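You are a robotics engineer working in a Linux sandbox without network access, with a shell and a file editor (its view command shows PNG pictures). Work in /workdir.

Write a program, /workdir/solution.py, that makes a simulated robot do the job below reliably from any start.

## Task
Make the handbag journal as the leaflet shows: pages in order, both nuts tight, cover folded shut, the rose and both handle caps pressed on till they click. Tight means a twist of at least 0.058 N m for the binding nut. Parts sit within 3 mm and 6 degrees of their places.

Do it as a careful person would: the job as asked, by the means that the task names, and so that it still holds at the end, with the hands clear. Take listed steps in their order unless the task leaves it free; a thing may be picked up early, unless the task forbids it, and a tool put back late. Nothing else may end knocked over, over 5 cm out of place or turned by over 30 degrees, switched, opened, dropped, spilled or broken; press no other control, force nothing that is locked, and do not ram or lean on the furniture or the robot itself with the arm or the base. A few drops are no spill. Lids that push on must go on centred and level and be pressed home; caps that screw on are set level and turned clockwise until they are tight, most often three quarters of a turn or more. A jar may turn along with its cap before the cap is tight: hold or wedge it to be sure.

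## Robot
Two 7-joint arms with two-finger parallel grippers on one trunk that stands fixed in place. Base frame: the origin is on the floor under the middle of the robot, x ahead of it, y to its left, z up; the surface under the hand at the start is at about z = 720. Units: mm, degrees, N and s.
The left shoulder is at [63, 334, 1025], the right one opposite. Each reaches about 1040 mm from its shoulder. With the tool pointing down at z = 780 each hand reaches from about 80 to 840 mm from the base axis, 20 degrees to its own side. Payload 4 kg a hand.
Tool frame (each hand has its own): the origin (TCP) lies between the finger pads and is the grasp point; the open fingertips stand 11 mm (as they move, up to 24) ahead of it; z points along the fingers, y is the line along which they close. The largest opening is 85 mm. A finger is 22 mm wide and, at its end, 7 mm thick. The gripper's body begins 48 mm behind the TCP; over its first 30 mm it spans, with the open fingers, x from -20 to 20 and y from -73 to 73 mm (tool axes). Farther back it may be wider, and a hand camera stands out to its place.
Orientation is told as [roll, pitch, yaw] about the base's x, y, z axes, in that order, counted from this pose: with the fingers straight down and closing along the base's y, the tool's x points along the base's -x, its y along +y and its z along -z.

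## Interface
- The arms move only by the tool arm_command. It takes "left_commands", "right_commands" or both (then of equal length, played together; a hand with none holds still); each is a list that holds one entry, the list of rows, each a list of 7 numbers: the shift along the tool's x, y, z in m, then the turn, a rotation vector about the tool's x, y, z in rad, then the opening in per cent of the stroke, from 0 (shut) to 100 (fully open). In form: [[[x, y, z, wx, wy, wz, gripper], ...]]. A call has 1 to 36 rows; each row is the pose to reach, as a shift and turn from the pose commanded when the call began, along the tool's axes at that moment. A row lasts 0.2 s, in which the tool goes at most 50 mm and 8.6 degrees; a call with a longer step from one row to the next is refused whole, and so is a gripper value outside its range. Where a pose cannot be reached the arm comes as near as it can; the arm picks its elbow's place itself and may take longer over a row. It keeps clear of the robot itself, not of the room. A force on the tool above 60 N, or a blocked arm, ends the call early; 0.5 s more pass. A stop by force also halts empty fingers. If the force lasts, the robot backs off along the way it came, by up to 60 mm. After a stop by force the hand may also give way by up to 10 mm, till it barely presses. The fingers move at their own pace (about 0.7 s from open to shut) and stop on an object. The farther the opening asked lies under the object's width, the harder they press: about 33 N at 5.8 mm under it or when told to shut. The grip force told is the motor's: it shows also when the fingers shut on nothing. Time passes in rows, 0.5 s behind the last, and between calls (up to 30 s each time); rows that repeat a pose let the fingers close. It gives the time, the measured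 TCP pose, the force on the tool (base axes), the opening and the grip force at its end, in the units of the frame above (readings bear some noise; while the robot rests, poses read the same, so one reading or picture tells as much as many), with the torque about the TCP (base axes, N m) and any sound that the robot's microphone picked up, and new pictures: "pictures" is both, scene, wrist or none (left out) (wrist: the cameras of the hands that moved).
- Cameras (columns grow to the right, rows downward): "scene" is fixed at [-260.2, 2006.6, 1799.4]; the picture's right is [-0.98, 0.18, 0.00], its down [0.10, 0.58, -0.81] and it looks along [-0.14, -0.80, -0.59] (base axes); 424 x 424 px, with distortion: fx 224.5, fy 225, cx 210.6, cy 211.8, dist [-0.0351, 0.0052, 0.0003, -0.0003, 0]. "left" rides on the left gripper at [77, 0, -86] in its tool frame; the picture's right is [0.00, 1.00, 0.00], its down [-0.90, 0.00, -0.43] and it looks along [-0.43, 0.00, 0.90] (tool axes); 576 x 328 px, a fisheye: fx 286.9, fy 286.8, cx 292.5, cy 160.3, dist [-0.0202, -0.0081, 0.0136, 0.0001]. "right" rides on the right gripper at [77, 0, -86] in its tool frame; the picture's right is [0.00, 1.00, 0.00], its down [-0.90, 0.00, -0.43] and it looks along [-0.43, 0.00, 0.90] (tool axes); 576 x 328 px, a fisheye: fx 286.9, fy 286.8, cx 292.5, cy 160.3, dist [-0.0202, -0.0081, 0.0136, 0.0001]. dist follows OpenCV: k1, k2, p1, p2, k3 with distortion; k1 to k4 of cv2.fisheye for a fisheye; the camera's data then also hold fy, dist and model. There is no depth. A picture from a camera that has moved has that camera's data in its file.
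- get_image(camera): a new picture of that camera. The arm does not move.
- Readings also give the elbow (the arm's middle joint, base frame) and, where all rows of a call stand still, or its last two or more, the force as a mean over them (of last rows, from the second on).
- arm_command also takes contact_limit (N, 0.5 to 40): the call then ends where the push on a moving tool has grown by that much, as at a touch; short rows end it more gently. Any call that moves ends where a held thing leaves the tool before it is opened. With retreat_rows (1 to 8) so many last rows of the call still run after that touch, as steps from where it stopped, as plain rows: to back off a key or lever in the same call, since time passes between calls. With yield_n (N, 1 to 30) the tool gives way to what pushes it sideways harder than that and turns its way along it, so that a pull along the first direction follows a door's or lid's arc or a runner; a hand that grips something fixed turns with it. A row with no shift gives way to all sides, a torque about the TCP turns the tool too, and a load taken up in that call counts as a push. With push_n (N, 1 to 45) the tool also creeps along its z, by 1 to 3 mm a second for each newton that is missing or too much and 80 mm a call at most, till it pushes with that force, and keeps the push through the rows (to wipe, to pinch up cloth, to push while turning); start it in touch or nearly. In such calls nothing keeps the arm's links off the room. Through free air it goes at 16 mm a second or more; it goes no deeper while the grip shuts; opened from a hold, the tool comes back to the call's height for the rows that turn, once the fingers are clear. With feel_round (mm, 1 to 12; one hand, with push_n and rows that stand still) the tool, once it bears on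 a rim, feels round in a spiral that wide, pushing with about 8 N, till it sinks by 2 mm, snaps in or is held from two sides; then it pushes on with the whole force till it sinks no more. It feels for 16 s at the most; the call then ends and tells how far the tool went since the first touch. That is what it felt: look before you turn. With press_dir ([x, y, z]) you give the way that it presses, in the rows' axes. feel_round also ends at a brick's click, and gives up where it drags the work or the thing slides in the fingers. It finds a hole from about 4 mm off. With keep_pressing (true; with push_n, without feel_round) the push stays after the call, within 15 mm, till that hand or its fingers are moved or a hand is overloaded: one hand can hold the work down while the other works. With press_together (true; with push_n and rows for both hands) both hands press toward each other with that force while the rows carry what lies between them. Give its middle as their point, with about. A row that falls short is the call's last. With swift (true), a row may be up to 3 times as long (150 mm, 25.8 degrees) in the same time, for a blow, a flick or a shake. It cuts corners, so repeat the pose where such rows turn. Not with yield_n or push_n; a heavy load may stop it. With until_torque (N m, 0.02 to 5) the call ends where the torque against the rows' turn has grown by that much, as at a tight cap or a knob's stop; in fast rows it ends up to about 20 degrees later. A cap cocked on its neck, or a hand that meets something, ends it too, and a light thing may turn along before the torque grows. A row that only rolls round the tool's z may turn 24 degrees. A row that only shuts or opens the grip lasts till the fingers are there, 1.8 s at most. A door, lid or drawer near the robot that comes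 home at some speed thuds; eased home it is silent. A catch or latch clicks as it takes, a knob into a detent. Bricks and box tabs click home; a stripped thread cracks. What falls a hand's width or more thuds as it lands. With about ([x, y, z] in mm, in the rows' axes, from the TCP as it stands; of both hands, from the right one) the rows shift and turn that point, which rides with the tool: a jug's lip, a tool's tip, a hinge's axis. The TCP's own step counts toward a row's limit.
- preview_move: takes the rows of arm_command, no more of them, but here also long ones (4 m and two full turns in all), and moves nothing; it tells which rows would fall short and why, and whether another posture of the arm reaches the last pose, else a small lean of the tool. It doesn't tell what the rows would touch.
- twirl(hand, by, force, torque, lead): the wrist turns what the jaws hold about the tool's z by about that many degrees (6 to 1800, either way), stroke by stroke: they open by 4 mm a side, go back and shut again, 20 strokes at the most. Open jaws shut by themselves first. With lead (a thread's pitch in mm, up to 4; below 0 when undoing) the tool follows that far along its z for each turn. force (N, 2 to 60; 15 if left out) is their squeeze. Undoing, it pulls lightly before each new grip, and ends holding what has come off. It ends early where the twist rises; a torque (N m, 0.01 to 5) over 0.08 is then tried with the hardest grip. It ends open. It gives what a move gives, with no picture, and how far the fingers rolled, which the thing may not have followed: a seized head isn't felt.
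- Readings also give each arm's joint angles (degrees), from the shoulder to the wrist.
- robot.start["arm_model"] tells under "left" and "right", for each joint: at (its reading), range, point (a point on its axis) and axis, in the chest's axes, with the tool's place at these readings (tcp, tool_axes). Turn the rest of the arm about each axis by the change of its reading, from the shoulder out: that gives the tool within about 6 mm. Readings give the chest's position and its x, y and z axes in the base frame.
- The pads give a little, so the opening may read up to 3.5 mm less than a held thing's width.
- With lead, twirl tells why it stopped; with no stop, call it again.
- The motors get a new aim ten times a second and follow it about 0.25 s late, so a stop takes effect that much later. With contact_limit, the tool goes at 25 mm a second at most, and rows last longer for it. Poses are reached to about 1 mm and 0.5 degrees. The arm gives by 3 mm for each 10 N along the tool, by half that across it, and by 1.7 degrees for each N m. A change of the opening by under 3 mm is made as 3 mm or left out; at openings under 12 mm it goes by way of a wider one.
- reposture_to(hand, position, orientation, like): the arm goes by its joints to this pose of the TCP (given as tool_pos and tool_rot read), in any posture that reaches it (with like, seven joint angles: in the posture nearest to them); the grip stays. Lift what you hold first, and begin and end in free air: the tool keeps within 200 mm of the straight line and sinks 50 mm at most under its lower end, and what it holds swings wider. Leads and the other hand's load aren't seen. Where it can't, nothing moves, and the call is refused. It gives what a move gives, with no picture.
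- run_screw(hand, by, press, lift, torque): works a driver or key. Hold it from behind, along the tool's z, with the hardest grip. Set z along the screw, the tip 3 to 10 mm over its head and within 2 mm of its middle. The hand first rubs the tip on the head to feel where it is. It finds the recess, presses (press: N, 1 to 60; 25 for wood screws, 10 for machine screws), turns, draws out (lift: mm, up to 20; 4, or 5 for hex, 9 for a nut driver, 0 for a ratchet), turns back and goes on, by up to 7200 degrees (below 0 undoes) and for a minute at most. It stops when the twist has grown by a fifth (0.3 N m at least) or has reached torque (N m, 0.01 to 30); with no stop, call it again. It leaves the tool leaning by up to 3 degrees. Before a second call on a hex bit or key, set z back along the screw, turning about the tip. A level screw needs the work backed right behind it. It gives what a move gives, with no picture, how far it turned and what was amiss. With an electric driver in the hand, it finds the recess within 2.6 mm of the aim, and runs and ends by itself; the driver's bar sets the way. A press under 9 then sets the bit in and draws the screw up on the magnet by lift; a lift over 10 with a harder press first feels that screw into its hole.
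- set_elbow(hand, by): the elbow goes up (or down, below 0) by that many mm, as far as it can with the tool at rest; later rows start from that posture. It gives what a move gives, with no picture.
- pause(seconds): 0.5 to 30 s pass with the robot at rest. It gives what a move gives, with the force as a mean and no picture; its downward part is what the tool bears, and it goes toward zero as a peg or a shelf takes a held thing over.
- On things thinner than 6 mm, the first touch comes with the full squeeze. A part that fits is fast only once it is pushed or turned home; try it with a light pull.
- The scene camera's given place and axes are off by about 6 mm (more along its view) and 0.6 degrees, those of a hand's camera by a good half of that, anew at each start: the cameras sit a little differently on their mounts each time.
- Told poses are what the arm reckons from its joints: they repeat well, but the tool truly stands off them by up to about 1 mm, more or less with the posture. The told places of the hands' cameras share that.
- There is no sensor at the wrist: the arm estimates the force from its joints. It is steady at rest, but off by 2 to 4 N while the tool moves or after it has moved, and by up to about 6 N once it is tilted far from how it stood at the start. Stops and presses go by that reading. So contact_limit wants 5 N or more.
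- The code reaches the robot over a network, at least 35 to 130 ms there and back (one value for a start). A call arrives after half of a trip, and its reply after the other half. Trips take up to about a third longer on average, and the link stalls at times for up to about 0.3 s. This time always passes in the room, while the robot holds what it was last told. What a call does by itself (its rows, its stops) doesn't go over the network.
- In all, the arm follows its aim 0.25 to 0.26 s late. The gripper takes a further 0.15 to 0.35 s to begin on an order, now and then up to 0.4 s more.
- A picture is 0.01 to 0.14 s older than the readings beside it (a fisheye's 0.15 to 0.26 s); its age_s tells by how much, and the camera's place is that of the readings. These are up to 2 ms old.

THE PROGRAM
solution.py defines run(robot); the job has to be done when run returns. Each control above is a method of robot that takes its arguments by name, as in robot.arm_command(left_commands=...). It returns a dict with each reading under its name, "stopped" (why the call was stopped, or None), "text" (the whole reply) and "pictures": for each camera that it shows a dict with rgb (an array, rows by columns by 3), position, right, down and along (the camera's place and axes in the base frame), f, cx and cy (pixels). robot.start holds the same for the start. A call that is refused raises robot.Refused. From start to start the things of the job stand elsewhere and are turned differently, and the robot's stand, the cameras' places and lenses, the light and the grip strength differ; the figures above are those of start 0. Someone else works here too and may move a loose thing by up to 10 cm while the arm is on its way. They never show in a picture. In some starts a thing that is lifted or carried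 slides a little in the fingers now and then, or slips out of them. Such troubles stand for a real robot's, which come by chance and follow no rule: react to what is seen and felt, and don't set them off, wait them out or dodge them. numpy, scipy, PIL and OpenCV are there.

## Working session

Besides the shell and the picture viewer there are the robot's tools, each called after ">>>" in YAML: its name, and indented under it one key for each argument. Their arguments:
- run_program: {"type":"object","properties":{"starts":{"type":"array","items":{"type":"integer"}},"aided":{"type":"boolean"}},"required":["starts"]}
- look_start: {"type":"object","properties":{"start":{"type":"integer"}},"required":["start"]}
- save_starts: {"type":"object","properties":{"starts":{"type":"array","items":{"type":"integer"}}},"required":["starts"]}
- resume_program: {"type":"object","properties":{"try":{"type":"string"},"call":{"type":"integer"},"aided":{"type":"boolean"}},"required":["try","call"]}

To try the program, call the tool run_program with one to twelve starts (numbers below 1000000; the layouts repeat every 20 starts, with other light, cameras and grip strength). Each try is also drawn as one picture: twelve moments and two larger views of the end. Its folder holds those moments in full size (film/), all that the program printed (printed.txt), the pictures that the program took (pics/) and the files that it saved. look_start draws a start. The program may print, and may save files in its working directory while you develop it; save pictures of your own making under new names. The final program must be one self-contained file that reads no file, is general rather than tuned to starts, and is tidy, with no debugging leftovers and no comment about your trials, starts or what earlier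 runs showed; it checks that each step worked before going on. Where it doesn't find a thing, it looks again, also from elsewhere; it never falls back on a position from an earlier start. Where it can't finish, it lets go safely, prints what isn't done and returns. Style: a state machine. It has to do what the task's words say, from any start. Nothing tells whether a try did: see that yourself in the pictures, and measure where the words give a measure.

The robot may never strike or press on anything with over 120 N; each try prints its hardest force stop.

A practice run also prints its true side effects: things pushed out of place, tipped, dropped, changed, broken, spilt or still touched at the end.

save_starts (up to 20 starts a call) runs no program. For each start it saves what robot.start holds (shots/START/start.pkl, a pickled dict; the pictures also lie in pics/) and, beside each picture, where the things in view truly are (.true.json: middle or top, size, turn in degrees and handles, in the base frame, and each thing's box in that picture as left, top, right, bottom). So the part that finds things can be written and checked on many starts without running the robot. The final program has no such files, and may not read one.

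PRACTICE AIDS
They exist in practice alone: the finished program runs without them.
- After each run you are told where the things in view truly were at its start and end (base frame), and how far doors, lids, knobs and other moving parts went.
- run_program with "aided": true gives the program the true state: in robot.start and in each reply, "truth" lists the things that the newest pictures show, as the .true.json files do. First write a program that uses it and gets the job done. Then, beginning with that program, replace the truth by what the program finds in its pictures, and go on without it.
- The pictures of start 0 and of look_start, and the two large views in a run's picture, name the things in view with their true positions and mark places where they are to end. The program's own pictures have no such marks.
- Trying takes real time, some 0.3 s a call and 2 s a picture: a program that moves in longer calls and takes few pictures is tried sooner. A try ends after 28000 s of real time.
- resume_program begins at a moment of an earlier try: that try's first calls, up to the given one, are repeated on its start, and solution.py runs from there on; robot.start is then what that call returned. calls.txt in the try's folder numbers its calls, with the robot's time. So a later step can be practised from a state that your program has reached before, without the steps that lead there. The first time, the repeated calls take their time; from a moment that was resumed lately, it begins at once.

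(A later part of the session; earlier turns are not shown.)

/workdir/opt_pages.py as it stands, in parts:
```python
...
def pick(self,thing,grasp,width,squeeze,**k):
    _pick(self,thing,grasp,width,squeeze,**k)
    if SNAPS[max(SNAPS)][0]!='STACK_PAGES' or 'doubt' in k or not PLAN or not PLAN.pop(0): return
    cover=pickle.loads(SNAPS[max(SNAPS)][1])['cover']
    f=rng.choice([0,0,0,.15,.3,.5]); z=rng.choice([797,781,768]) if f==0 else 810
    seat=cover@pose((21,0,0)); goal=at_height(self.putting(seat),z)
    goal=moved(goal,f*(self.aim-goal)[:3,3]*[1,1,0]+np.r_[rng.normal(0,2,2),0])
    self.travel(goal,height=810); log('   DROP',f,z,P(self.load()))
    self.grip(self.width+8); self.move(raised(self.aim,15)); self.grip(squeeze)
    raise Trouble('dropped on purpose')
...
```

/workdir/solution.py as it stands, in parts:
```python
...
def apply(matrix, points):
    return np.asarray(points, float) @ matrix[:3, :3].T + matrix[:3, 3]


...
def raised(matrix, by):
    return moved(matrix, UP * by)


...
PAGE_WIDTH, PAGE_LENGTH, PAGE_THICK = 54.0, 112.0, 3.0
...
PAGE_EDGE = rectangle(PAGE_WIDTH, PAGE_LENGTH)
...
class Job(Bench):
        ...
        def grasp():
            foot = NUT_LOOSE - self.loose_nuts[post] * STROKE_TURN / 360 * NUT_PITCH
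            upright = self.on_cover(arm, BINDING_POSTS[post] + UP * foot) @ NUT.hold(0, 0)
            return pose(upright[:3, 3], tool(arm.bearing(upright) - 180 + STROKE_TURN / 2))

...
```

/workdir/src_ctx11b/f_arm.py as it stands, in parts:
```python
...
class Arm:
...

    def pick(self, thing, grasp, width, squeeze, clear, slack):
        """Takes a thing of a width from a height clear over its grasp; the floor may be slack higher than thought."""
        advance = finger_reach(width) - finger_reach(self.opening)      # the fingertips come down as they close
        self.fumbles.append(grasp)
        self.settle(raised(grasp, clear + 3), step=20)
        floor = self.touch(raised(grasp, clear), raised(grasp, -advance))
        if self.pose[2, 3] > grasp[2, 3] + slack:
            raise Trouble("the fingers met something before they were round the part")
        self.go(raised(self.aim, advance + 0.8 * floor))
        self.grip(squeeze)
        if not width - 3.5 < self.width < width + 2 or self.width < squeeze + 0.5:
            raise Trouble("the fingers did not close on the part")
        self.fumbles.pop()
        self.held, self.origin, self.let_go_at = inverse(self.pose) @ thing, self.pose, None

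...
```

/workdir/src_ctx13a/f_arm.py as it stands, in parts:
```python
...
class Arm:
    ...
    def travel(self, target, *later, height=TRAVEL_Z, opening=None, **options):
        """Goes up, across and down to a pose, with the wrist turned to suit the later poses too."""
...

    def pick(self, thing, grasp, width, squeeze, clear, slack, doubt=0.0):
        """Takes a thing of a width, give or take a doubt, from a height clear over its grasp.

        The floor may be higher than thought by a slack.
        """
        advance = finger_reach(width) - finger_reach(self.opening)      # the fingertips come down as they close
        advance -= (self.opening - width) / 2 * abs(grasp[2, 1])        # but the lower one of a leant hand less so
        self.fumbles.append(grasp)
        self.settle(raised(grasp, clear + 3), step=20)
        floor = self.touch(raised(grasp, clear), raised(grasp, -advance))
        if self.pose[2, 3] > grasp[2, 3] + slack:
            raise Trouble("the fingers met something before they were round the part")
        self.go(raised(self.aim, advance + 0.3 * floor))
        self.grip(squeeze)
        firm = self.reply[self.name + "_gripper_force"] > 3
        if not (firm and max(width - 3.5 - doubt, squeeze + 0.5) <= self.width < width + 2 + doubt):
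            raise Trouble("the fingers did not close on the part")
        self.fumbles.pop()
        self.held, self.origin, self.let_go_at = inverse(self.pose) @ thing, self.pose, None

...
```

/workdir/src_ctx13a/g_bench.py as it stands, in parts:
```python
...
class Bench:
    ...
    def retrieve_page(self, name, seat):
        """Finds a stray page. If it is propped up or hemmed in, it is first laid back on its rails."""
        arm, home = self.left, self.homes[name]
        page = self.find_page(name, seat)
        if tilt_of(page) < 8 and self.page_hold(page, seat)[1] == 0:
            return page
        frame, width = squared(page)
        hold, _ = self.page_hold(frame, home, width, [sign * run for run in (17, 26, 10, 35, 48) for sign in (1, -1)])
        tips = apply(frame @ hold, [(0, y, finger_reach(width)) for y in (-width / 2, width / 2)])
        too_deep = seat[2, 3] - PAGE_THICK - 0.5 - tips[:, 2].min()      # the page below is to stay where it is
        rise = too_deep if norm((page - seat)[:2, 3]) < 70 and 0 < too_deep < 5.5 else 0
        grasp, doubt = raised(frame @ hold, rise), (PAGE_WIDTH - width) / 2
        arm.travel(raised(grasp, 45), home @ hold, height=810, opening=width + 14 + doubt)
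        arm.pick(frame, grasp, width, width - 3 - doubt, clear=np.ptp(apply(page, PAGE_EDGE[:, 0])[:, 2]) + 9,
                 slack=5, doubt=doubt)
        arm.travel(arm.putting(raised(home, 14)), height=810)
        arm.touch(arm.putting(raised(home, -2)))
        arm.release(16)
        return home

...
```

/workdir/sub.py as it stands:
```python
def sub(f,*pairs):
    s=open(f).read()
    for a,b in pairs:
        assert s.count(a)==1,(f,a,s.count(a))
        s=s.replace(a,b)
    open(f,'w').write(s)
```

```bash
cd /workdir; cat > ed.py <<'EOF'
from sub import sub
sub('src/g_bench.py',
('''        grasp, doubt = raised(frame @ hold, rise), (PAGE_WIDTH - width) / 2
        arm.travel(raised(grasp, 45), home @ hold, height=810, opening=width + 14 + doubt)
        arm.pick(frame, grasp, width, width - 3 - doubt, clear=np.ptp(apply(page, PAGE_EDGE[:, 0])[:, 2]) + 9,
                 slack=5, doubt=doubt)
''','''        grasp = raised(frame @ hold, rise)
        arm.travel(raised(grasp, 45), home @ hold, height=810, opening=width + 14)
        arm.pick(frame, grasp, width, width - 3.3, clear=np.ptp(apply(page, PAGE_EDGE[:, 0])[:, 2]) + 9, slack=5)
'''))
sub('src/f_arm.py',
('''    def pick(self, thing, grasp, width, squeeze, clear, slack, doubt=0.0):
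        """Takes a thing of a width, give or take a doubt, from a height clear over its grasp.

        The floor may be higher than thought by a slack.
        """
''','''    def pick(self, thing, grasp, width, squeeze, clear, slack):
        """Takes a thing of a width from a height clear over its grasp; the floor may be higher by a slack."""
'''),
('''        firm = self.reply[self.name + "_gripper_force"] > 3
        if not (firm and max(width - 3.5 - doubt, squeeze + 0.5) <= self.width < width + 2 + doubt):
''','''        if not max(width - 3.5, squeeze + 0.5) <= self.width < width + 2:
'''))
sub('opt_pages.py',("'doubt' in k","k.get('slack')==5"))
EOF
python3 ed.py; ./mk.sh src/[a-z]*.py; python3 -m py_compile solution.py && echo ok; awk 'length>120{print FILENAME": "FNR}' solution.py; cat src/c_view.py src/d_cover.py
```

```text
ok
# ---------------------------------------------------------------- pictures

CAMERA_MOUNT = pose((77, 0, -86), turn((0, -25.5, 0)) @ turn(UP * 90))


class View:
    """One picture of a hand camera, with its fisheye model and the hand's pose and opening.

    The correction is the mount's error: a shift and a turn in the camera's axes,
    and the focal length's error in per cent.
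    """

    def __init__(self, picture, hand, width, correction):
        self.picture, self.hand, self.width = picture, hand, width
        self.rgb = np.asarray(picture["rgb"], np.float32)
        self.centre = vec(picture["cx"], picture["cy"])
        self.dist = np.asarray(picture["dist"], float)
        self.correct(correction)

    def correct(self, correction):
        self.frame = self.hand @ CAMERA_MOUNT @ pose(correction[:3], turn(correction[3:6]))
        self.position = self.frame[:3, 3]
        self.focal = vec(self.picture["f"], self.picture["fy"]) * (1 + correction[6] / 100)

    def _stretch(self, angle):
        return np.polyval([*self.dist[::-1], 1.0], angle * angle)

    def pixel(self, points):
        q = (np.asarray(points, float) - self.position) @ self.frame[:3, :3]
        radius = np.hypot(q[..., 0], q[..., 1]) + 1e-9
        angle = np.minimum(np.arctan2(radius, q[..., 2]), 1.5)
        return q[..., :2] * (angle * self._stretch(angle) / radius)[..., None] * self.focal + self.centre

    def ray(self, pixels):
        m = (np.asarray(pixels, float) - self.centre) / self.focal
        radius = np.linalg.norm(m, axis=-1) + 1e-9
        angle = radius
        for _ in range(5):
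            angle = radius / self._stretch(angle)
        q = np.concatenate([m * (np.sin(angle) / radius)[..., None], np.cos(angle)[..., None]], -1)
        return q @ self.frame[:3, :3].T

    def on_plane(self, pixels, point, normal=UP):
        rays = self.ray(pixels)
        return self.position + rays * (np.dot(point - self.position, normal) / (rays @ normal))[..., None]

    def free(self):
        """The pixels that neither the hand's own fingers nor the lens's rim cover."""
        if not hasattr(self, "_free"):
            rows, columns = self.rgb.shape[:2]
            mask = np.zeros((rows, columns), np.uint8)
            cv2.circle(mask, tuple(int(c) for c in self.centre), 305, 1, -1)
            mask[:2], mask[-8:], mask[:, :2], mask[:, -2:] = 0, 0, 0, 0
            half, tip = self.width / 2, finger_reach(self.width)
            for side in (1, -1):
                pad = [(x, side * y, z) for x in (-13, 13) for y, z in
                       ((half - 1.5, tip + 2), (half + 10, tip + 2), (half + 20, tip - 20),
                        (half - 1.5, tip - 42))]
                link = [(x, side * y, z) for x in (-18, 18) for y, z in
                        ((half + 2, tip - 32), (half + 32, tip - 30), (72, -62), (8, -62))]
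                for corners in (pad, link):
                    hull = cv2.convexHull(self.pixel(apply(self.hand, corners)).round().astype(np.int32))
                    cv2.fillConvexPoly(mask, hull, 0)
            self._free = mask
        return self._free

    def overhead(self, z, step, reach=1.1):
        """The level plane at a height as the picture shows it: its points, colours and what is in sight."""
        radius = step * round(reach * (self.position[2] - z) / step)
        grid = plane_grid(-radius, radius, -radius, radius, step, z) + self.position * [1, 1, 0]
        return (grid, *self.sample(grid))

    def read(self, pixels):
        """The colours at a 2-D array of pixels, and which of them show the room."""
        columns, rows = np.float32(pixels[..., 0]), np.float32(pixels[..., 1])
        colours = cv2.remap(self.rgb, columns, rows, cv2.INTER_CUBIC, borderMode=cv2.BORDER_REPLICATE)
        return np.maximum(colours, 0), cv2.remap(self.free(), columns, rows, cv2.INTER_NEAREST) > 0

    def sample(self, points):
        return self.read(self.pixel(points))


def blur(image, sigma):
    return cv2.GaussianBlur(np.asarray(image, np.float32), (0, 0), sigma)


def redness(colours):
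    return (colours[..., 0] - colours[..., 1]) / (colours.sum(-1) + 60)


def warmth(colours):
    return (colours[..., 0] - colours[..., 2]) / (colours.sum(-1) + 60)


def detail(image, seen, fine, broad):
    """An image less its surroundings, of which only the parts in sight count."""
    weight = seen.astype(np.float32)
    return (blur(image, fine) - blur(image * weight, broad) / (blur(weight, broad) + 1e-3)) * weight


def correlate(image, template):
    return cv2.filter2D(np.float32(image), -1, np.float32(template), borderType=cv2.BORDER_CONSTANT)


def best_match(image, grid, template, turns, excused=None):
    """The pose on an image's grid at which a square template matches best, and its score."""
    size, best = template.shape[0], (None, -np.inf)
    for angle in turns:
        turned = cv2.warpAffine(template, cv2.getRotationMatrix2D((size // 2, size // 2), angle, 1),
                                (size, size))
        score = correlate(image, turned)
        if excused is not None:
            score /= 1 - correlate(excused, abs(turned))
        if score.max() > best[1]:
            best = flat(grid[np.unravel_index(score.argmax(), score.shape)], angle), float(score.max())
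    return best


def peaks(score, spacing, least):
    """The cells at which a map has its local maxima, the highest first."""
    cells = np.argwhere((score == ndimage.maximum_filter(score, 2 * spacing + 1)) & (score > least))
    return sorted(map(tuple, cells), key=lambda cell: -score[cell])


def vertex(before, peak, after):
    """Offset of a parabola's peak from the middle of three samples."""
    return np.clip(0.5 * (before - after) / (before + after - 2 * peak - 1e-9), -0.6, 0.6)


def mark_errors(marks, placed):
    """By how many pixels marks (view, places on a thing, pixels) miss with the thing at a pose."""
    return np.concatenate([(view.pixel(apply(placed, places)) - pixels).ravel() for view, places, pixels in marks])


def adjust(start, errors, sigma):
    """The pose near start that makes errors(pose) least; sigma (shift, turn) holds it near."""
    sigma = np.asarray(sigma, float)
    free = sigma > 0

    def candidate(x):
        step = np.zeros(6)
        step[free] = x
        return pose(start[:3, 3] + step[:3], turn(step[3:]) @ start[:3, :3])

    def residuals(x):
        e = errors(candidate(x)) / 0.5
        return np.concatenate([e / (1 + e * e / 4) ** 0.25, x / sigma[free]])

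    return candidate(least_squares(residuals, np.zeros(free.sum()), method="lm", max_nfev=120).x)


ON_LEVEL = (30, 30, 0, 0, 0, 30)
ANY_WAY = (30, 30, 10, 8, 8, 30)


# ---------------------------------------------------------------- finding the cover

def cover_print(points):
    """How red the cover's inside is at points of its frame."""
    x, y = points[..., 0], points[..., 1]
    result = np.full(x.shape, -0.3, np.float32)
    for x0, x1, (ring_x, ring_y) in PRINT_PANELS:
        i, j = np.round((x - ring_x) / PRINT_PITCH), np.round((y - ring_y) / PRINT_PITCH)
        offset = (x - ring_x - i * PRINT_PITCH) + 1j * (y - ring_y - j * PRINT_PITCH)
        radius, angle = abs(offset), np.angle(offset, deg=True)

        def dots(count, distance, size, phase=0.0):
            return abs(radius * np.exp(1j * np.radians(wrap(angle - phase, 360 / count))) - distance) < size

        ring = (radius < 3.8) | dots(16, 13.3, 1.7)
        daisy = (radius < 6) | dots(8, 7, 2.4) | dots(8, 11.3, 1.6, 22.5)
        result[(x >= x0) & (x < x1) & np.where((i + j) % 2 == 0, ring, daisy)] = 0.7
    for eyelet in (FRONT_EYELET, FLAP_EYELET):
        result[np.hypot(x - eyelet, y) < 8.2] = 0.15
    return result


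PRINT_STEP = 0.5
PRINT_GRID = plane_grid(-160, 198, -100, 100, PRINT_STEP)
PRINT = blur(cover_print(PRINT_GRID), 1.4)
PRINT_AREA = ndimage.binary_erosion(inside(COVER_OUTLINE, PRINT_GRID), iterations=2)
PAGE_AREA = vec((-20, -80), (65, -80), (65, 80), (-20, 80))     # what the pages may hide


def pattern(red, seen):
    """The print's pattern in an image of 2 mm cells, evened out for light and shade."""
    marks = detail(red, seen, 0.6, 5)
    return marks / np.sqrt(blur(marks ** 2, 10) + 0.008 ** 2)


def spot_cover(view):
    """The cover's rough pose anywhere in a picture, and how well it matches."""
    cells = plane_grid(-190, 190, -190, 190, PRINT_STEP)
    area = inside(COVER_OUTLINE, cells[::4, ::4])
    template = pattern(blur(cover_print(cells), 3)[::4, ::4], area) / np.float32(area.sum())
    grid, colours, seen = view.overhead(BLOCK_Z, 2.0)
    return best_match(pattern(redness(colours), seen), grid, template, np.arange(0, 360, 2.0))


def under_cover(cover, points, margin=3.0):
    outline = np.c_[COVER_OUTLINE + margin * np.sign(COVER_OUTLINE), np.zeros(len(COVER_OUTLINE))]
    return inside(apply(cover, outline)[:, :2], points)


def spot_block(view, cover):
    """The pose of the pressing block's top, x along it, from the wooden rim that shows beside the cover."""
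    outside = (abs(plane_grid(-150, 150, -150, 150, 1.5)[..., :2]) - np.array(BLOCK_SIZE) / 2).max(-1)
    rim = np.float32(-outside * np.exp(-outside ** 2 / 12))
    grid, colours, seen = view.overhead(BLOCK_Z, 1.5)
    hidden = under_cover(cover, grid)
    wood = np.clip(detail(warmth(colours), seen & ~hidden, 0.5, 5) / 0.05, -1, 1)
    return best_match(wood, grid, rim / abs(rim).sum(), np.arange(78, 102.1, 0.75), 0.85 * hidden)


def print_marks(view, cover, reach, span):
    """Patches of the print that a picture shows: their places on the cover, their pixels, and how many it should."""
    colours, seen = view.sample(apply(cover, PRINT_GRID))
    red = blur(redness(colours), 1.0)
    half, far = 20, int(reach / PRINT_STEP)
    places, found, in_sight = [], [], 0
    for i in range(70, red.shape[0] - 65, 24):
        for j in range(68, red.shape[1] - 65, 24):
            patch = np.s_[i - half:i + half + 1, j - half:j + half + 1]
            place = PRINT_GRID[i, j]
            if not (span[0] <= place[0] <= span[1] and PRINT_AREA[patch].all() and seen[patch].all()):
                continue
            in_sight += not inside(PAGE_AREA, place)
            window = red[i - half - far:i + half + far + 1, j - half - far:j + half + far + 1]
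            score = cv2.matchTemplate(window, PRINT[patch], cv2.TM_CCOEFF_NORMED)
            a, b = np.unravel_index(score.argmax(), score.shape)
            if score[a, b] > 0.72 and 0 < a < 2 * far and 0 < b < 2 * far:
                shift = vec(a + vertex(*score[a - 1:a + 2, b]) - far,
                            b + vertex(*score[a, b - 1:b + 2]) - far, 0)
                places.append(place)
                found.append(place + shift * PRINT_STEP)
    return np.reshape(places, (-1, 3)), view.pixel(apply(cover, np.reshape(found, (-1, 3)))), in_sight


def fit_cover(view, cover, sigma, span):
    """The cover's pose from its print, or None where too little of it is found near the guess.

    The print repeats, so part of it also matches where the cover is off by a whole pitch.
    """
    for reach in (10, 2.5):
        places, pixels, in_sight = print_marks(view, cover, reach, span)
        if len(places) < 12:
            return None
        cover = adjust(cover, lambda guess: mark_errors([(view, places, pixels)], guess), sigma)
    good = np.linalg.norm(view.pixel(apply(cover, places)) - pixels, axis=1) < 1.6
    return cover if (good & ~inside(PAGE_AREA, places)).sum() >= max(10, 0.55 * in_sight) else None


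SEAM = vec(11, 0, 4)


def seam_column(view):
    """The pixel column of the dark seam between the shut fingers' pads."""
    points = apply(view.hand, SEAM + plane_grid(-10, 10, -18, 18, 0.1)[..., ::-1])
    light = ndimage.gaussian_filter1d(view.sample(points)[0].sum((0, 2)), 7)
    pads, fingers = np.minimum(light[50:-110], light[110:-50]), np.maximum(light[:-160], light[160:])
    return view.pixel(points[100, 80 + np.argmax(2 * pads - fingers - light[80:-80])])[0]


def calibrate(views, shut, cover, correction):
    """The camera mount's error, from pictures of the cover at a known height and one of the shut fingers."""
    sigma = vec(4, 4, 5, 0.6, 0.6, 0.6, 0.3, 30, 30, 30, 0.2, 0.2)
    start, seam = cover, seam_column(shut)
    x = np.concatenate([correction, np.zeros(5)])

    def cover_at(x):
        return pose(start[:3, 3] + [x[7], x[8], 0], turn([x[10], x[11], x[9]]) @ start[:3, :3])

    for reach in (12, 2.5):
        marks = [(view, *print_marks(view, cover_at(x), reach, (-100, 130))[:2]) for view in views]

        def errors(x):
            for view in views:
                view.correct(x[:7])
            return mark_errors(marks, cover_at(x))

        def residuals(x):
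            e = errors(x) / 0.5
            shut.correct(x[:7])
            aside = shut.pixel(apply(shut.hand, SEAM))[0] - seam
            return np.concatenate([0.3 * e / (1 + e * e / 4) ** 0.25, x / sigma, [aside / 0.1]])

        if min(len(places) for _, places, _ in marks) < 10:
            return None
        x = least_squares(residuals, x, method="lm", max_nfev=400).x
        error = np.median(abs(errors(x)))
    return (x[:7], cover_at(x)) if error < 0.6 else None
```

```bash
cd /workdir; cp solution.py clean_a.py
```

```text
(no output)
```

>>> run_program:
  starts: [260,261,262,263,264,265,266,267,268,269,270,271]

```text
start 260: the program ran to its end; ended at 1070 s after 506 calls; force stops 0; side effects: none; picture: runs/042_start260/film.png
truly, at the start (base frame, mm): journal cover middle [594.0, 155.0, 753.0], turned 91.0 degrees; board page middle [430.0, 54.0, 735.0], turned -88.0 degrees; board page middle [438.0, -130.0, 735.0], turned -88.0 degrees; board page middle [423.0, 239.0, 735.0], turned -88.0 degrees; board page middle [434.0, -38.0, 735.0], turned -88.0 degrees; board page middle [427.0, 147.0, 735.0], turned -88.0 degrees; bead handle middle [603.0, -210.0, 735.0], turned -134.0 degrees; binding nut middle [355.0, 300.0, 730.0], turned 81.0 degrees; binding nut middle [587.0, 418.0, 730.0], turned 59.0 degrees; rose button middle [547.0, 356.0, 732.0], turned 138.0 degrees; handle cap middle [439.0, -237.0, 732.0], turned 16.0 degrees; handle cap middle [382.0, -252.0, 732.0], turned 133.0 degrees; journal cover flap middle [591.0, 262.0, 734.0], turned to -0.0 degrees (shut 90.0, open 0.0); journal cover top strip middle [592.0, 220.0, 735.0], turned to -0.1 degrees (shut 90.0, open 0.0); page rest middle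 [431.0, 50.0, 730.0], turned -88.0 degrees; handle rest middle [588.0, -256.0, 730.0], turned -88.0 degrees
truly, at the end (base frame, mm): journal cover middle [604.0, 35.0, 752.0], turned -84.0 degrees; bead handle middle [613.0, -47.0, 739.0], turned -84.0 degrees; rose button middle [606.0, 13.0, 769.0], turned -147.0 degrees; handle rest middle [589.0, -255.0, 730.0], turned -88.0 degrees
truly, parts that move: journal cover flap turns from 90 (shut) to 0 (open) degrees: -0 at the start, -0.1 to 99 on the way, 93.1 at the end; journal cover top strip turns from 90 (shut) to 0 (open) degrees: -0.1 at the start, -0.1 to 93.5 on the way, 86.3 at the end; journal cover spine turns from 90 (shut) to 0 (open) degrees: -0 at the start, -0 to 99.5 on the way, 90.6 at the end; journal cover front panel turns from 90 (shut) to 0 (open) degrees: -0 at the start, -0.1 to 98.5 on the way, 89 at the end
The journal is finished.

start 261: the program ran to its end; ended at 1025 s after 466 calls; force stops 0; side effects: none; picture: runs/042_start261/film.png
truly, at the start (base frame, mm): journal cover middle [593.0, 351.0, 749.0], turned 80.0 degrees; board page middle [437.0, 194.0, 735.0], turned -90.0 degrees; board page middle [436.0, 9.0, 735.0], turned -90.0 degrees; board page middle [438.0, 379.0, 735.0], turned -90.0 degrees; board page middle [437.0, 102.0, 735.0], turned -90.0 degrees; board page middle [438.0, 287.0, 735.0], turned -90.0 degrees; bead handle middle [580.0, -165.0, 733.0], turned -59.0 degrees; binding nut middle [525.0, 475.0, 730.0], turned 47.0 degrees; binding nut middle [658.0, 515.0, 730.0], turned 75.0 degrees; rose button middle [379.0, 491.0, 732.0], turned 118.0 degrees; handle cap middle [527.0, 15.0, 732.0], turned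 103.0 degrees; handle cap middle [407.0, -104.0, 732.0], turned 50.0 degrees; page rest middle [437.0, 190.0, 730.0], turned -90.0 degrees; journal cover flap middle [612.0, 454.0, 727.0], turned to 1.3 degrees (shut 90.0, open 0.0); journal cover top strip middle [604.0, 413.0, 728.0], turned to 2.7 degrees (shut 90.0, open 0.0); project board middle [532.0, 194.0, 723.0], turned -90.0 degrees
truly, at the end (base frame, mm): journal cover middle [608.0, 173.0, 752.0], turned -88.0 degrees; bead handle middle [611.0, 91.0, 739.0], turned -88.0 degrees; rose button middle [608.0, 151.0, 769.0], turned -150.0 degrees; page rest middle [438.0, 190.0, 730.0], turned -90.0 degrees; journal cover spine middle [606.0, 225.0, 747.0], turned to 87.4 degrees (shut 90.0, open 0.0); project board middle [533.0, 194.0, 723.0], turned -90.0 degrees; journal cover front panel middle [607.0, 179.0, 761.0], turned to 92.2 degrees (shut 90.0, open 0.0); pressing block middle [610.0, 189.0, 730.0], turned -89.0 degrees; journal cover flap middle [608.0, 148.0, 763.0], turned to 93.1 degrees (shut 90.0, open 0.0)
truly, parts that move: journal cover flap turns from 90 (shut) to 0 (open) degrees: 1.3 at the start, -0.1 to 99.1 on the way, 93.1 at the end; journal cover top strip turns from 90 (shut) to 0 (open) degrees: 2.7 at the start, -0.9 to 93.3 on the way, 86.2 at the end; journal cover spine turns from 90 (shut) to 0 (open) degrees: -0.9 at the start, -0.9 to 98.5 on the way, 87.4 at the end; journal cover front panel turns from 90 (shut) to 0 (open) degrees: -0.4 at the start, -0.4 to 95.8 on the way, 92.2 at the end
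The journal is finished.

start 262: the program ran to its end; ended at 1637 s after 821 calls; force stops 0; side effects: none; picture: runs/042_start262/film.png
truly, at the start (base frame, mm): journal cover middle [544.0, 44.0, 751.0], turned 97.0 degrees; board page middle [380.0, -86.0, 735.0], turned -90.0 degrees; board page middle [382.0, -271.0, 735.0], turned -90.0 degrees; board page middle [379.0, 99.0, 735.0], turned -90.0 degrees; board page middle [381.0, -179.0, 735.0], turned -90.0 degrees; board page middle [380.0, 6.0, 735.0], turned -90.0 degrees; bead handle middle [539.0, -269.0, 736.0], turned 162.0 degrees; binding nut middle [366.0, 249.0, 730.0], turned -30.0 degrees; binding nut middle [521.0, 249.0, 730.0], turned -84.0 degrees; rose button middle [417.0, 216.0, 732.0], turned 17.0 degrees; handle cap middle [406.0, -326.0, 732.0], turned 78.0 degrees; handle cap middle [336.0, -423.0, 732.0], turned -16.0 degrees; journal cover flap middle [532.0, 149.0, 728.0], turned to 0.5 degrees (shut 90.0, open 0.0); journal cover top strip middle [537.0, 107.0, 730.0], turned to 0.9 degrees (shut 90.0, open 0.0); journal cover front panel middle [558.0, -79.0, 740.0], turned to -0.3 degrees (shut 90.0, open 0.0); pressing block middle [545.0, -90.0, 730.0], turned -90.0 degrees
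truly, at the end (base frame, mm): journal cover middle [553.0, -100.0, 752.0], turned -90.0 degrees; board page middle [553.0, -79.0, 737.0], turned -89.0 degrees; board page middle [554.0, -79.0, 740.0], turned -89.0 degrees; board page middle [553.0, -79.0, 742.0], turned -89.0 degrees; board page middle [553.0, -79.0, 745.0], turned -89.0 degrees; board page middle [553.0, -79.0, 748.0], turned -89.0 degrees; bead handle middle [541.0, -410.0, 735.0], turned 161.0 degrees; binding nut middle [518.0, -62.0, 754.0], turned -9.0 degrees; binding nut middle [588.0, -61.0, 754.0], turned -59.0 degrees; handle cap middle [407.0, -325.0, 732.0], turned 78.0 degrees; handle cap middle [337.0, -422.0, 732.0], turned -16.0 degrees; handle rest middle [529.0, -400.0, 730.0], turned -89.0 degrees; journal cover flap middle [554.0, -156.0, 776.0], turned to 82.5 degrees (shut 90.0, open 0.0); journal cover top strip middle [554.0, -162.0, 744.0], turned to 41.7 degrees (shut 90.0, open 0.0)
truly, parts that move: journal cover flap turns from 90 (shut) to 0 (open) degrees: 0.5 at the start, -0.1 to 144.3 on the way, 82.5 at the end; journal cover top strip turns from 90 (shut) to 0 (open) degrees: 0.9 at the start, -0.1 to 93.8 on the way, 41.7 at the end; journal cover front panel turns from 90 (shut) to 0 (open) degrees: -0.3 at the start, -0.3 to 95.7 on the way, 55.1 at the end; journal cover spine turns from 90 (shut) to 0 (open) degrees: -0.8 at the start, -0.8 to 97.1 on the way, 59.5 at the end
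Trouble while folding the flap: the flap does not lie shut over the clasp post
Trouble while folding the flap: the flap does not lie shut over the clasp post
Trouble while folding the flap: the flap does not lie shut over the clasp post
Trouble while folding the flap: the flap does not lie shut over the clasp post
Trouble while folding the flap: the flap does not lie shut over the clasp post
Trouble while folding the flap: the flap does not lie shut over the clasp post
Trouble while folding the flap: the flap does not lie shut over the clasp post
Trouble while folding the flap: the flap does not lie shut over the clasp post
Trouble while folding the flap: the flap does not lie shut over the clasp post
Trouble while folding the flap: the flap does not lie shut over the clasp post
Trouble while folding the flap: the flap does not lie shut over the clasp post
Trouble while folding the flap: the flap does not lie shut over the clasp post
Trouble while folding the flap: the flap does not lie shut over the clasp post
Trouble while folding the flap: the flap does not lie shut over the clasp post
Trouble while folding the flap: the flap does not lie shut over the clasp post
Trouble while folding the flap: the flap does not lie shut over the clasp post
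Trouble while folding the flap: the flap does not lie shut over the clasp post
Trouble while folding the flap: the flap does not lie shut over the clasp post
Trouble while folding the flap: the flap does not lie shut over the clasp post
Trouble while folding the flap: the flap does not lie shut over the clasp post
Trouble while folding the flap: the flap does not lie shut over the clasp post
Trouble while folding the flap: the flap does not lie shut over the clasp post
Trouble while folding the flap: the flap does not lie shut over the clasp post
Trouble while folding the flap: the flap does not lie shut over the clasp post
Trouble while folding the flap: the flap does not lie shut over the clasp post
Not done: folding the flap, pressing the rose on, laying the handle on its pins, pressing the caps on, checking the finished journal

start 263: the program ran to its end; ended at 1006 s after 475 calls; force stops 0; side effects: none; picture: runs/042_start263/film.png
truly, at the start (base frame, mm): journal cover middle [494.0, 73.0, 753.0], turned 93.0 degrees; board page middle [337.0, 118.0, 735.0], turned -90.0 degrees; board page middle [336.0, -67.0, 735.0], turned -90.0 degrees; board page middle [338.0, 303.0, 735.0], turned -90.0 degrees; board page middle [337.0, 25.0, 735.0], turned -90.0 degrees; board page middle [337.0, 210.0, 735.0], turned -90.0 degrees; bead handle middle [546.0, -192.0, 734.0], turned 120.0 degrees; binding nut middle [351.0, 355.0, 730.0], turned -61.0 degrees; binding nut middle [565.0, 413.0, 730.0], turned -40.0 degrees; rose button middle [396.0, 466.0, 732.0], turned 75.0 degrees; handle cap middle [344.0, -192.0, 732.0], turned -135.0 degrees; handle cap middle [289.0, -219.0, 732.0], turned -174.0 degrees; journal cover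 front panel middle [500.0, -50.0, 734.0], turned to -0.1 degrees (shut 90.0, open 0.0); journal cover spine middle [497.0, 9.0, 735.0], turned to -0.0 degrees (shut 90.0, open 0.0); handle rest middle [481.0, -199.0, 730.0], turned -90.0 degrees; pressing block middle [502.0, 113.0, 730.0], turned -90.0 degrees
truly, at the end (base frame, mm): journal cover middle [500.0, 101.0, 752.0], turned -89.0 degrees; bead handle middle [501.0, 19.0, 739.0], turned -89.0 degrees; rose button middle [501.0, 79.0, 769.0], turned 135.0 degrees; handle rest middle [481.0, -198.0, 730.0], turned -91.0 degrees; journal cover spine middle [500.0, 152.0, 747.0], turned to 90.3 degrees (shut 90.0, open 0.0); project board middle [433.0, 118.0, 723.0], turned -90.0 degrees; page rest middle [338.0, 114.0, 730.0], turned -90.0 degrees; journal cover front panel middle [500.0, 105.0, 761.0], turned to 89.4 degrees (shut 90.0, open 0.0)
truly, parts that move: journal cover front panel turns from 90 (shut) to 0 (open) degrees: -0.1 at the start, -0.2 to 97.6 on the way, 89.4 at the end; journal cover spine turns from 90 (shut) to 0 (open) degrees: -0 at the start, -0 to 97.5 on the way, 90.3 at the end; journal cover flap turns from 90 (shut) to 0 (open) degrees: 0 at the start, -0.1 to 99.1 on the way, 93.1 at the end; journal cover top strip turns from 90 (shut) to 0 (open) degrees: 0 at the start, -0.1 to 93.3 on the way, 86.2 at the end
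The journal is finished.

start 264: the program ran to its end; ended at 1035 s after 479 calls; force stops 0; side effects: none; picture: runs/042_start264/film.png
truly, at the start (base frame, mm): journal cover middle [554.0, 60.0, 753.0], turned -91.0 degrees; board page middle [389.0, 83.0, 735.0], turned -91.0 degrees; board page middle [387.0, -102.0, 735.0], turned -91.0 degrees; board page middle [392.0, 268.0, 735.0], turned -91.0 degrees; board page middle [388.0, -10.0, 735.0], turned -91.0 degrees; board page middle [390.0, 175.0, 735.0], turned -91.0 degrees; bead handle middle [561.0, -229.0, 736.0], turned -151.0 degrees; binding nut middle [425.0, 364.0, 730.0], turned 59.0 degrees; binding nut middle [577.0, 252.0, 730.0], turned 157.0 degrees; rose button middle [387.0, 410.0, 732.0], turned 40.0 degrees; handle cap middle [415.0, -282.0, 732.0], turned 89.0 degrees; handle cap middle [372.0, -302.0, 732.0], turned 54.0 degrees; journal cover front panel middle [555.0, 183.0, 735.0], turned to -0.0 degrees (shut 90.0, open 0.0); journal cover flap middle [552.0, -47.0, 735.0], turned to -0.0 degrees (shut 90.0, open 0.0); journal cover top strip middle [553.0, -5.0, 735.0], turned to -0.0 degrees (shut 90.0, open 0.0); handle rest middle [530.0, -235.0, 730.0], turned -91.0 degrees
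truly, at the end (base frame, mm): journal cover middle [559.0, 60.0, 752.0], turned -90.0 degrees; bead handle middle [560.0, -23.0, 739.0], turned -90.0 degrees; rose button middle [560.0, 38.0, 769.0], turned 101.0 degrees; handle rest middle [531.0, -235.0, 730.0], turned -91.0 degrees
truly, parts that move: journal cover front panel turns from 90 (shut) to 0 (open) degrees: -0 at the start, -0 to 95.6 on the way, 87.5 at the end; journal cover flap turns from 90 (shut) to 0 (open) degrees: -0 at the start, -0.1 to 99.2 on the way, 93.1 at the end; journal cover top strip turns from 90 (shut) to 0 (open) degrees: -0 at the start, -0.1 to 93.4 on the way, 86.3 at the end; journal cover spine turns from 90 (shut) to 0 (open) degrees: 0 at the start, 0 to 99.4 on the way, 92.1 at the end
The journal is finished.

start 265: the program ran to its end; ended at 1398 s after 639 calls; force stops 0; side effects: none; picture: runs/042_start265/film.png
truly, at the start (base frame, mm): journal cover middle [595.0, 59.0, 753.0], turned -90.0 degrees; board page middle [430.0, 80.0, 735.0], turned -90.0 degrees; board page middle [430.0, -105.0, 735.0], turned -90.0 degrees; board page middle [430.0, 265.0, 735.0], turned -90.0 degrees; board page middle [430.0, -12.0, 735.0], turned -90.0 degrees; board page middle [430.0, 173.0, 735.0], turned -90.0 degrees; bead handle middle [584.0, -284.0, 732.0], turned -47.0 degrees; binding nut middle [450.0, 314.0, 730.0], turned -73.0 degrees; binding nut middle [602.0, 394.0, 730.0], turned 108.0 degrees; rose button middle [535.0, 270.0, 732.0], turned -22.0 degrees; handle cap middle [569.0, -145.0, 732.0], turned -36.0 degrees; handle cap middle [369.0, -259.0, 732.0], turned 87.0 degrees; handle rest middle [575.0, -236.0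, 730.0], turned -90.0 degrees; journal cover flap middle [595.0, -48.0, 735.0], turned to -0.0 degrees (shut 90.0, open 0.0); journal cover top strip middle [595.0, -6.0, 735.0], turned to -0.0 degrees (shut 90.0, open 0.0); journal cover front panel middle [595.0, 182.0, 735.0], turned to -0.0 degrees (shut 90.0, open 0.0)
truly, at the end (base frame, mm): journal cover middle [602.0, 61.0, 752.0], turned -89.0 degrees; bead handle middle [604.0, -21.0, 739.0], turned -88.0 degrees; rose button middle [603.0, 39.0, 769.0], turned 40.0 degrees; handle rest middle [576.0, -236.0, 730.0], turned -90.0 degrees
truly, parts that move: journal cover flap turns from 90 (shut) to 0 (open) degrees: -0 at the start, -0.1 to 99.1 on the way, 93.1 at the end; journal cover top strip turns from 90 (shut) to 0 (open) degrees: -0 at the start, -0.9 to 93.4 on the way, 86.2 at the end; journal cover front panel turns from 90 (shut) to 0 (open) degrees: -0 at the start, -0.1 to 96.2 on the way, 88.2 at the end; journal cover spine turns from 90 (shut) to 0 (open) degrees: 0 at the start, 0 to 99.9 on the way, 91.5 at the end
Trouble while pressing the caps on: the cap has slid in the fingers
Trouble while pressing the caps on: the right arm stopped: stopped in row 15 (right hand): the arm was blocked (upper arm on something outside); the commanded pose is now the measured one
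Trouble while pressing the caps on: the right arm stopped: stopped in row 33 (right hand): the arm was blocked (upper arm on something outside); the commanded pose is now the measured one
Trouble while pressing the caps on: the right arm stopped: stopped in row 26 (right hand): the arm was blocked (upper arm on something outside); the commanded pose is now the measured one
Trouble while pressing the caps on: the right arm stopped: stopped in row 23 (right hand): the arm was blocked (upper arm on something outside); the commanded pose is now the measured one
Trouble while pressing the caps on: the right arm stopped: stopped in row 25 (right hand): the arm was blocked (upper arm on something outside); the commanded pose is now the measured one
The journal is finished.

start 266: the program ran to its end; ended at 1004 s after 474 calls; force stops 0; side effects: none; picture: runs/042_start266/film.png
truly, at the start (base frame, mm): journal cover middle [512.0, 49.0, 753.0], turned -90.0 degrees; board page middle [347.0, 70.0, 735.0], turned -90.0 degrees; board page middle [347.0, -115.0, 735.0], turned -90.0 degrees; board page middle [347.0, 255.0, 735.0], turned -90.0 degrees; board page middle [347.0, -22.0, 735.0], turned -90.0 degrees; board page middle [347.0, 163.0, 735.0], turned -90.0 degrees; bead handle middle [492.0, -233.0, 738.0], turned -90.0 degrees; binding nut middle [339.0, 335.0, 730.0], turned 73.0 degrees; binding nut middle [590.0, 316.0, 730.0], turned -96.0 degrees; rose button middle [308.0, 392.0, 732.0], turned 0.0 degrees; handle cap middle [264.0, -363.0, 726.0], turned -38.0 degrees; handle cap middle [294.0, -292.0, 732.0], turned 83.0 degrees; journal cover flap middle [512.0, -58.0, 735.0], turned to -0.0 degrees (shut 90.0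, open 0.0); journal cover top strip middle [512.0, -16.0, 735.0], turned to -0.0 degrees (shut 90.0, open 0.0); handle rest middle [492.0, -246.0, 730.0], turned -90.0 degrees; handbag journal leaflet middle [749.0, -25.0, 853.0], turned -89.0 degrees
truly, at the end (base frame, mm): journal cover middle [519.0, 52.0, 752.0], turned -89.0 degrees; bead handle middle [520.0, -30.0, 739.0], turned -89.0 degrees; rose button middle [519.0, 30.0, 769.0], turned 91.0 degrees; handle rest middle [493.0, -246.0, 730.0], turned -90.0 degrees
truly, parts that move: journal cover flap turns from 90 (shut) to 0 (open) degrees: -0 at the start, -0.1 to 99.2 on the way, 93.1 at the end; journal cover top strip turns from 90 (shut) to 0 (open) degrees: -0 at the start, -0.7 to 93.6 on the way, 86.3 at the end; journal cover front panel turns from 90 (shut) to 0 (open) degrees: -0 at the start, -0.2 to 96.9 on the way, 88 at the end; journal cover spine turns from 90 (shut) to 0 (open) degrees: 0 at the start, 0 to 99.5 on the way, 91.6 at the end
Trouble while setting the nuts on their posts: the left arm stopped: stopped in row 8 (left hand): the held thing left the tool; the commanded pose is now the measured one
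The journal is finished.

start 267: the program ran to its end; ended at 1057 s after 490 calls; force stops 1, the hardest at 60 N; side effects: none; picture: runs/042_start267/film.png
truly, at the start (base frame, mm): journal cover middle [501.0, -74.0, 753.0], turned -89.0 degrees; board page middle [336.0, -56.0, 735.0], turned -89.0 degrees; board page middle [339.0, -241.0, 735.0], turned -89.0 degrees; board page middle [333.0, 129.0, 735.0], turned -89.0 degrees; board page middle [337.0, -148.0, 735.0], turned -89.0 degrees; board page middle [334.0, 37.0, 735.0], turned -89.0 degrees; bead handle middle [472.0, -311.0, 735.0], turned -44.0 degrees; binding nut middle [432.0, 294.0, 730.0], turned 74.0 degrees; binding nut middle [535.0, 270.0, 730.0], turned 159.0 degrees; rose button middle [446.0, 222.0, 732.0], turned 166.0 degrees; handle cap middle [251.0, -66.0, 726.0], turned -38.0 degrees; handle cap middle [292.0, -308.0, 732.0], turned 143.0 degrees; journal cover flap middle [503.0, -181.0, 735.0], turned to -0.0 degrees (shut 90.0, open 0.0); journal cover top strip middle [502.0, -139.0, 735.0], turned to -0.0 degrees (shut 90.0, open 0.0); pressing block middle [501.0, -57.0, 730.0], turned -89.0 degrees; handle rest middle [486.0, -369.0, 730.0], turned -89.0 degrees
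truly, at the end (base frame, mm): journal cover middle [510.0, -78.0, 752.0], turned -86.0 degrees; bead handle middle [515.0, -159.0, 739.0], turned -86.0 degrees; rose button middle [511.0, -100.0, 769.0], turned -113.0 degrees; handle cap middle [444.0, -116.0, 747.0], turned -48.0 degrees; handle cap middle [580.0, -108.0, 747.0], turned -48.0 degrees; handle rest middle [487.0, -369.0, 730.0], turned -89.0 degrees; journal cover top strip middle [513.0, -130.0, 748.0], turned to 86.2 degrees (shut 90.0, open 0.0)
truly, parts that move: journal cover flap turns from 90 (shut) to 0 (open) degrees: -0 at the start, -0.1 to 99.2 on the way, 93.1 at the end; journal cover top strip turns from 90 (shut) to 0 (open) degrees: -0 at the start, -0.1 to 93.4 on the way, 86.2 at the end; journal cover front panel turns from 90 (shut) to 0 (open) degrees: -0 at the start, -0.1 to 95.3 on the way, 87.6 at the end; journal cover spine turns from 90 (shut) to 0 (open) degrees: 0 at the start, 0 to 99.4 on the way, 92.1 at the end
The journal is finished.

start 268: the program ran to its end; ended at 1194 s after 554 calls; force stops 0; side effects: none; picture: runs/042_start268/film.png
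truly, at the start (base frame, mm): journal cover middle [546.0, -7.0, 753.0], turned -91.0 degrees; board page middle [381.0, 16.0, 735.0], turned -91.0 degrees; board page middle [379.0, -169.0, 735.0], turned -91.0 degrees; board page middle [384.0, 201.0, 735.0], turned -91.0 degrees; board page middle [380.0, -76.0, 735.0], turned -91.0 degrees; board page middle [382.0, 109.0, 735.0], turned -91.0 degrees; bead handle middle [584.0, -339.0, 734.0], turned 88.0 degrees; binding nut middle [464.0, 348.0, 730.0], turned 134.0 degrees; binding nut middle [576.0, 340.0, 730.0], turned 16.0 degrees; rose button middle [509.0, 351.0, 732.0], turned 39.0 degrees; handle cap middle [374.0, -295.0, 732.0], turned 97.0 degrees; handle cap middle [391.0, -348.0, 732.0], turned 165.0 degrees; journal cover flap middle [544.0, -114.0, 735.0], turned to -0.0 degrees (shut 90.0, open 0.0); journal cover top strip middle [545.0, -72.0, 735.0], turned to -0.0 degrees (shut 90.0, open 0.0); handle rest middle [522.0, -302.0, 730.0], turned -91.0 degrees; journal cover front panel middle [548.0, 116.0, 735.0], turned to -0.0 degrees (shut 90.0, open 0.0)
truly, at the end (base frame, mm): journal cover middle [554.0, -4.0, 752.0], turned -90.0 degrees; bead handle middle [554.0, -86.0, 739.0], turned -90.0 degrees; rose button middle [553.0, -26.0, 769.0], turned 103.0 degrees; handle rest middle [523.0, -302.0, 730.0], turned -91.0 degrees
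truly, parts that move: journal cover flap turns from 90 (shut) to 0 (open) degrees: -0 at the start, -0.1 to 99 on the way, 93.1 at the end; journal cover top strip turns from 90 (shut) to 0 (open) degrees: -0 at the start, -0.9 to 96.1 on the way, 86.3 at the end; journal cover front panel turns from 90 (shut) to 0 (open) degrees: -0 at the start, -0.2 to 96.1 on the way, 87.6 at the end; journal cover spine turns from 90 (shut) to 0 (open) degrees: 0 at the start, 0 to 97.1 on the way, 92.1 at the end
Trouble while stacking the pages: the left arm stopped: stopped in row 3 (left hand): the held thing left the tool; the commanded pose is now the measured one
Trouble while stacking the pages: the left arm stopped: stopped in row 3 (left hand): the held thing left the tool; the commanded pose is now the measured one
Trouble while stacking the pages: the left arm stopped: stopped in row 5 (left hand): the held thing left the tool; the commanded pose is now the measured one
Trouble while setting the nuts on their posts: the left arm stopped: stopped in row 7 (left hand): the held thing left the tool; the commanded pose is now the measured one
The journal is finished.

start 269: the program ran to its end; ended at 1049 s after 483 calls; force stops 0; side effects: none; picture: runs/042_start269/film.png
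truly, at the start (base frame, mm): journal cover middle [604.0, 58.0, 753.0], turned -90.0 degrees; board page middle [439.0, 80.0, 735.0], turned -90.0 degrees; board page middle [438.0, -105.0, 735.0], turned -90.0 degrees; board page middle [441.0, 265.0, 735.0], turned -90.0 degrees; board page middle [439.0, -12.0, 735.0], turned -90.0 degrees; board page middle [440.0, 173.0, 735.0], turned -90.0 degrees; bead handle middle [654.0, -300.0, 729.0], turned 153.0 degrees; binding nut middle [382.0, 380.0, 730.0], turned 115.0 degrees; binding nut middle [657.0, 403.0, 730.0], turned -100.0 degrees; rose button middle [567.0, 434.0, 732.0], turned -138.0 degrees; handle cap middle [350.0, -234.0, 726.0], turned 125.0 degrees; handle cap middle [480.0, -292.0, 732.0], turned -50.0 degrees; journal cover front panel middle [605.0, 181.0, 735.0], turned to -0.0 degrees (shut 90.0, open 0.0); journal cover spine middle [605.0, 122.0, 735.0], turned to 0.0 degrees (shut 90.0, open 0.0); page rest middle [439.0, 76.0, 730.0], turned -90.0 degrees; project board middle [534.0, 79.0, 723.0], turned -90.0 degrees
truly, at the end (base frame, mm): journal cover middle [611.0, 60.0, 752.0], turned -89.0 degrees; bead handle middle [613.0, -22.0, 739.0], turned -89.0 degrees; rose button middle [611.0, 38.0, 769.0], turned -62.0 degrees; handle rest middle [583.0, -237.0, 730.0], turned -90.0 degrees
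truly, parts that move: journal cover front panel turns from 90 (shut) to 0 (open) degrees: -0 at the start, -0 to 98.6 on the way, 90.6 at the end; journal cover spine turns from 90 (shut) to 0 (open) degrees: 0 at the start, 0 to 96.1 on the way, 89 at the end; journal cover top strip turns from 90 (shut) to 0 (open) degrees: -0 at the start, -0.1 to 100.6 on the way, 86.2 at the end; journal cover flap turns from 90 (shut) to 0 (open) degrees: -0 at the start, -0.1 to 99 on the way, 93.1 at the end
The journal is finished.

start 270: the program ran to its end; ended at 1071 s after 503 calls; force stops 0; side effects: none; picture: runs/042_start270/film.png
truly, at the start (base frame, mm): journal cover middle [517.0, 242.0, 751.0], turned -88.0 degrees; board page middle [334.0, -8.0, 735.0], turned -90.0 degrees; board page middle [335.0, -193.0, 735.0], turned -90.0 degrees; board page middle [333.0, 177.0, 735.0], turned -90.0 degrees; board page middle [334.0, -100.0, 735.0], turned -90.0 degrees; board page middle [333.0, 85.0, 735.0], turned -90.0 degrees; bead handle middle [513.0, -268.0, 735.0], turned 117.0 degrees; binding nut middle [337.0, 349.0, 730.0], turned -21.0 degrees; rose button middle [347.0, 306.0, 732.0], turned -14.0 degrees; handle cap middle [272.0, -325.0, 732.0], turned 144.0 degrees; handle cap middle [315.0, -259.0, 732.0], turned 119.0 degrees; page rest middle [334.0, -12.0, 730.0], turned -90.0 degrees; journal cover front panel middle [512.0, 365.0, 733.0], turned to -0.2 degrees (shut 90.0, open 0.0); project board middle [429.0, -7.0, 723.0], turned -90.0 degrees; pressing block middle [499.0, -11.0, 730.0], turned -90.0 degrees; journal cover spine middle [513.0, 306.0, 733.0], turned to -0.2 degrees (shut 90.0, open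 0.0)
truly, at the end (base frame, mm): journal cover middle [503.0, -31.0, 752.0], turned -89.0 degrees; bead handle middle [505.0, -112.0, 739.0], turned -88.0 degrees; rose button middle [503.0, -53.0, 769.0], turned 48.0 degrees; handle cap middle [571.0, -63.0, 747.0], turned 154.0 degrees; handle rest middle [481.0, -323.0, 730.0], turned -90.0 degrees
truly, parts that move: journal cover front panel turns from 90 (shut) to 0 (open) degrees: -0.2 at the start, -0.2 to 91.9 on the way, 86.3 at the end; journal cover spine turns from 90 (shut) to 0 (open) degrees: -0.2 at the start, -0.2 to 100.8 on the way, 93.3 at the end; journal cover top strip turns from 90 (shut) to 0 (open) degrees: -0.1 at the start, -0.1 to 93.4 on the way, 86.3 at the end; journal cover flap turns from 90 (shut) to 0 (open) degrees: -0 at the start, -0.1 to 99.2 on the way, 93 at the end
The journal is finished.

start 271: the program ran to its end; ended at 1247 s after 573 calls; force stops 0; side effects: none; picture: runs/042_start271/film.png
truly, at the start (base frame, mm): journal cover middle [552.0, 64.0, 749.0], turned 71.0 degrees; board page middle [386.0, -105.0, 735.0], turned -88.0 degrees; board page middle [392.0, -290.0, 735.0], turned -88.0 degrees; board page middle [381.0, 80.0, 735.0], turned -88.0 degrees; board page middle [389.0, -197.0, 735.0], turned -88.0 degrees; board page middle [384.0, -12.0, 735.0], turned -88.0 degrees; bead handle middle [545.0, -259.0, 736.0], turned 145.0 degrees; binding nut middle [478.0, 222.0, 730.0], turned 143.0 degrees; binding nut middle [592.0, 230.0, 730.0], turned -149.0 degrees; rose button middle [377.0, 251.0, 732.0], turned 136.0 degrees; handle cap middle [357.0, -437.0, 732.0], turned -165.0 degrees; handle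 cap middle [314.0, -392.0, 726.0], turned -94.0 degrees; page rest middle [387.0, -109.0, 730.0], turned -88.0 degrees; project board middle [481.0, -102.0, 723.0], turned -88.0 degrees; journal cover front panel middle [511.0, -53.0, 738.0], turned to -0.5 degrees (shut 90.0, open 0.0); pressing block middle [551.0, -104.0, 730.0], turned -88.0 degrees
truly, at the end (base frame, mm): journal cover middle [570.0, -121.0, 752.0], turned -85.0 degrees; bead handle middle [576.0, -202.0, 739.0], turned -85.0 degrees; rose button middle [572.0, -143.0, 769.0], turned -130.0 degrees; handle rest middle [541.0, -417.0, 730.0], turned -88.0 degrees; journal cover top strip middle [574.0, -173.0, 748.0], turned to 86.2 degrees (shut 90.0, open 0.0); journal cover flap middle [572.0, -146.0, 763.0], turned to 93.1 degrees (shut 90.0, open 0.0); page rest middle [387.0, -109.0, 730.0], turned -88.0 degrees
truly, parts that move: journal cover front panel turns from 90 (shut) to 0 (open) degrees: -0.5 at the start, -0.5 to 94.8 on the way, 91.2 at the end; journal cover flap turns from 90 (shut) to 0 (open) degrees: 1.3 at the start, -0.1 to 99.2 on the way, 93.1 at the end; journal cover top strip turns from 90 (shut) to 0 (open) degrees: 2.8 at the start, -0.1 to 93.4 on the way, 86.2 at the end; journal cover spine turns from 90 (shut) to 0 (open) degrees: 0 at the start, 0 to 100.5 on the way, 88.4 at the end
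Trouble while pressing the caps on: the cap did not click
The journal is finished.
```

```bash
cd /workdir; ls runs/042_start262 runs/042_start262/film; ls runs/042_start262/pics/*.png | wc -l; ls runs/042_start262/pics/*right.png | tail -32 | tr '\n' ' '
```

```text
runs/042_start262:
calls.txt
film
film.png
pics
printed.txt
solution.py

runs/042_start262/film:
00_0s.png
01_50s.png
02_88s.png
03_152s.png
04_237s.png
05_366s.png
06_542s.png
07_780s.png
08_965s.png
09_1190s.png
10_1391s.png
11_1637s.png
93
runs/042_start262/pics/058_right.png runs/042_start262/pics/059_right.png runs/042_start262/pics/060_right.png runs/042_start262/pics/062_right.png runs/042_start262/pics/064_right.png runs/042_start262/pics/067_right.png runs/042_start262/pics/369_right.png runs/042_start262/pics/422_right.png runs/042_start262/pics/442_right.png runs/042_start262/pics/462_right.png runs/042_start262/pics/481_right.png runs/042_start262/pics/499_right.png runs/042_start262/pics/518_right.png runs/042_start262/pics/536_right.png runs/042_start262/pics/555_right.png runs/042_start262/pics/575_right.png runs/042_start262/pics/593_right.png runs/042_start262/pics/613_right.png runs/042_start262/pics/632_right.png runs/042_start262/pics/651_right.png runs/042_start262/pics/669_right.png runs/042_start262/pics/688_right.png runs/042_start262/pics/706_right.png runs/042_start262/pics/725_right.png runs/042_start262/pics/744_right.png runs/042_start262/pics/763_right.png runs/042_start262/pics/782_right.png runs/042_start262/pics/802_right.png runs/042_start262/pics/820_right.png runs/042_start262/pics/840_right.png runs/042_start262/pics/858_right.png runs/042_start262/pics/876_right.png 
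```

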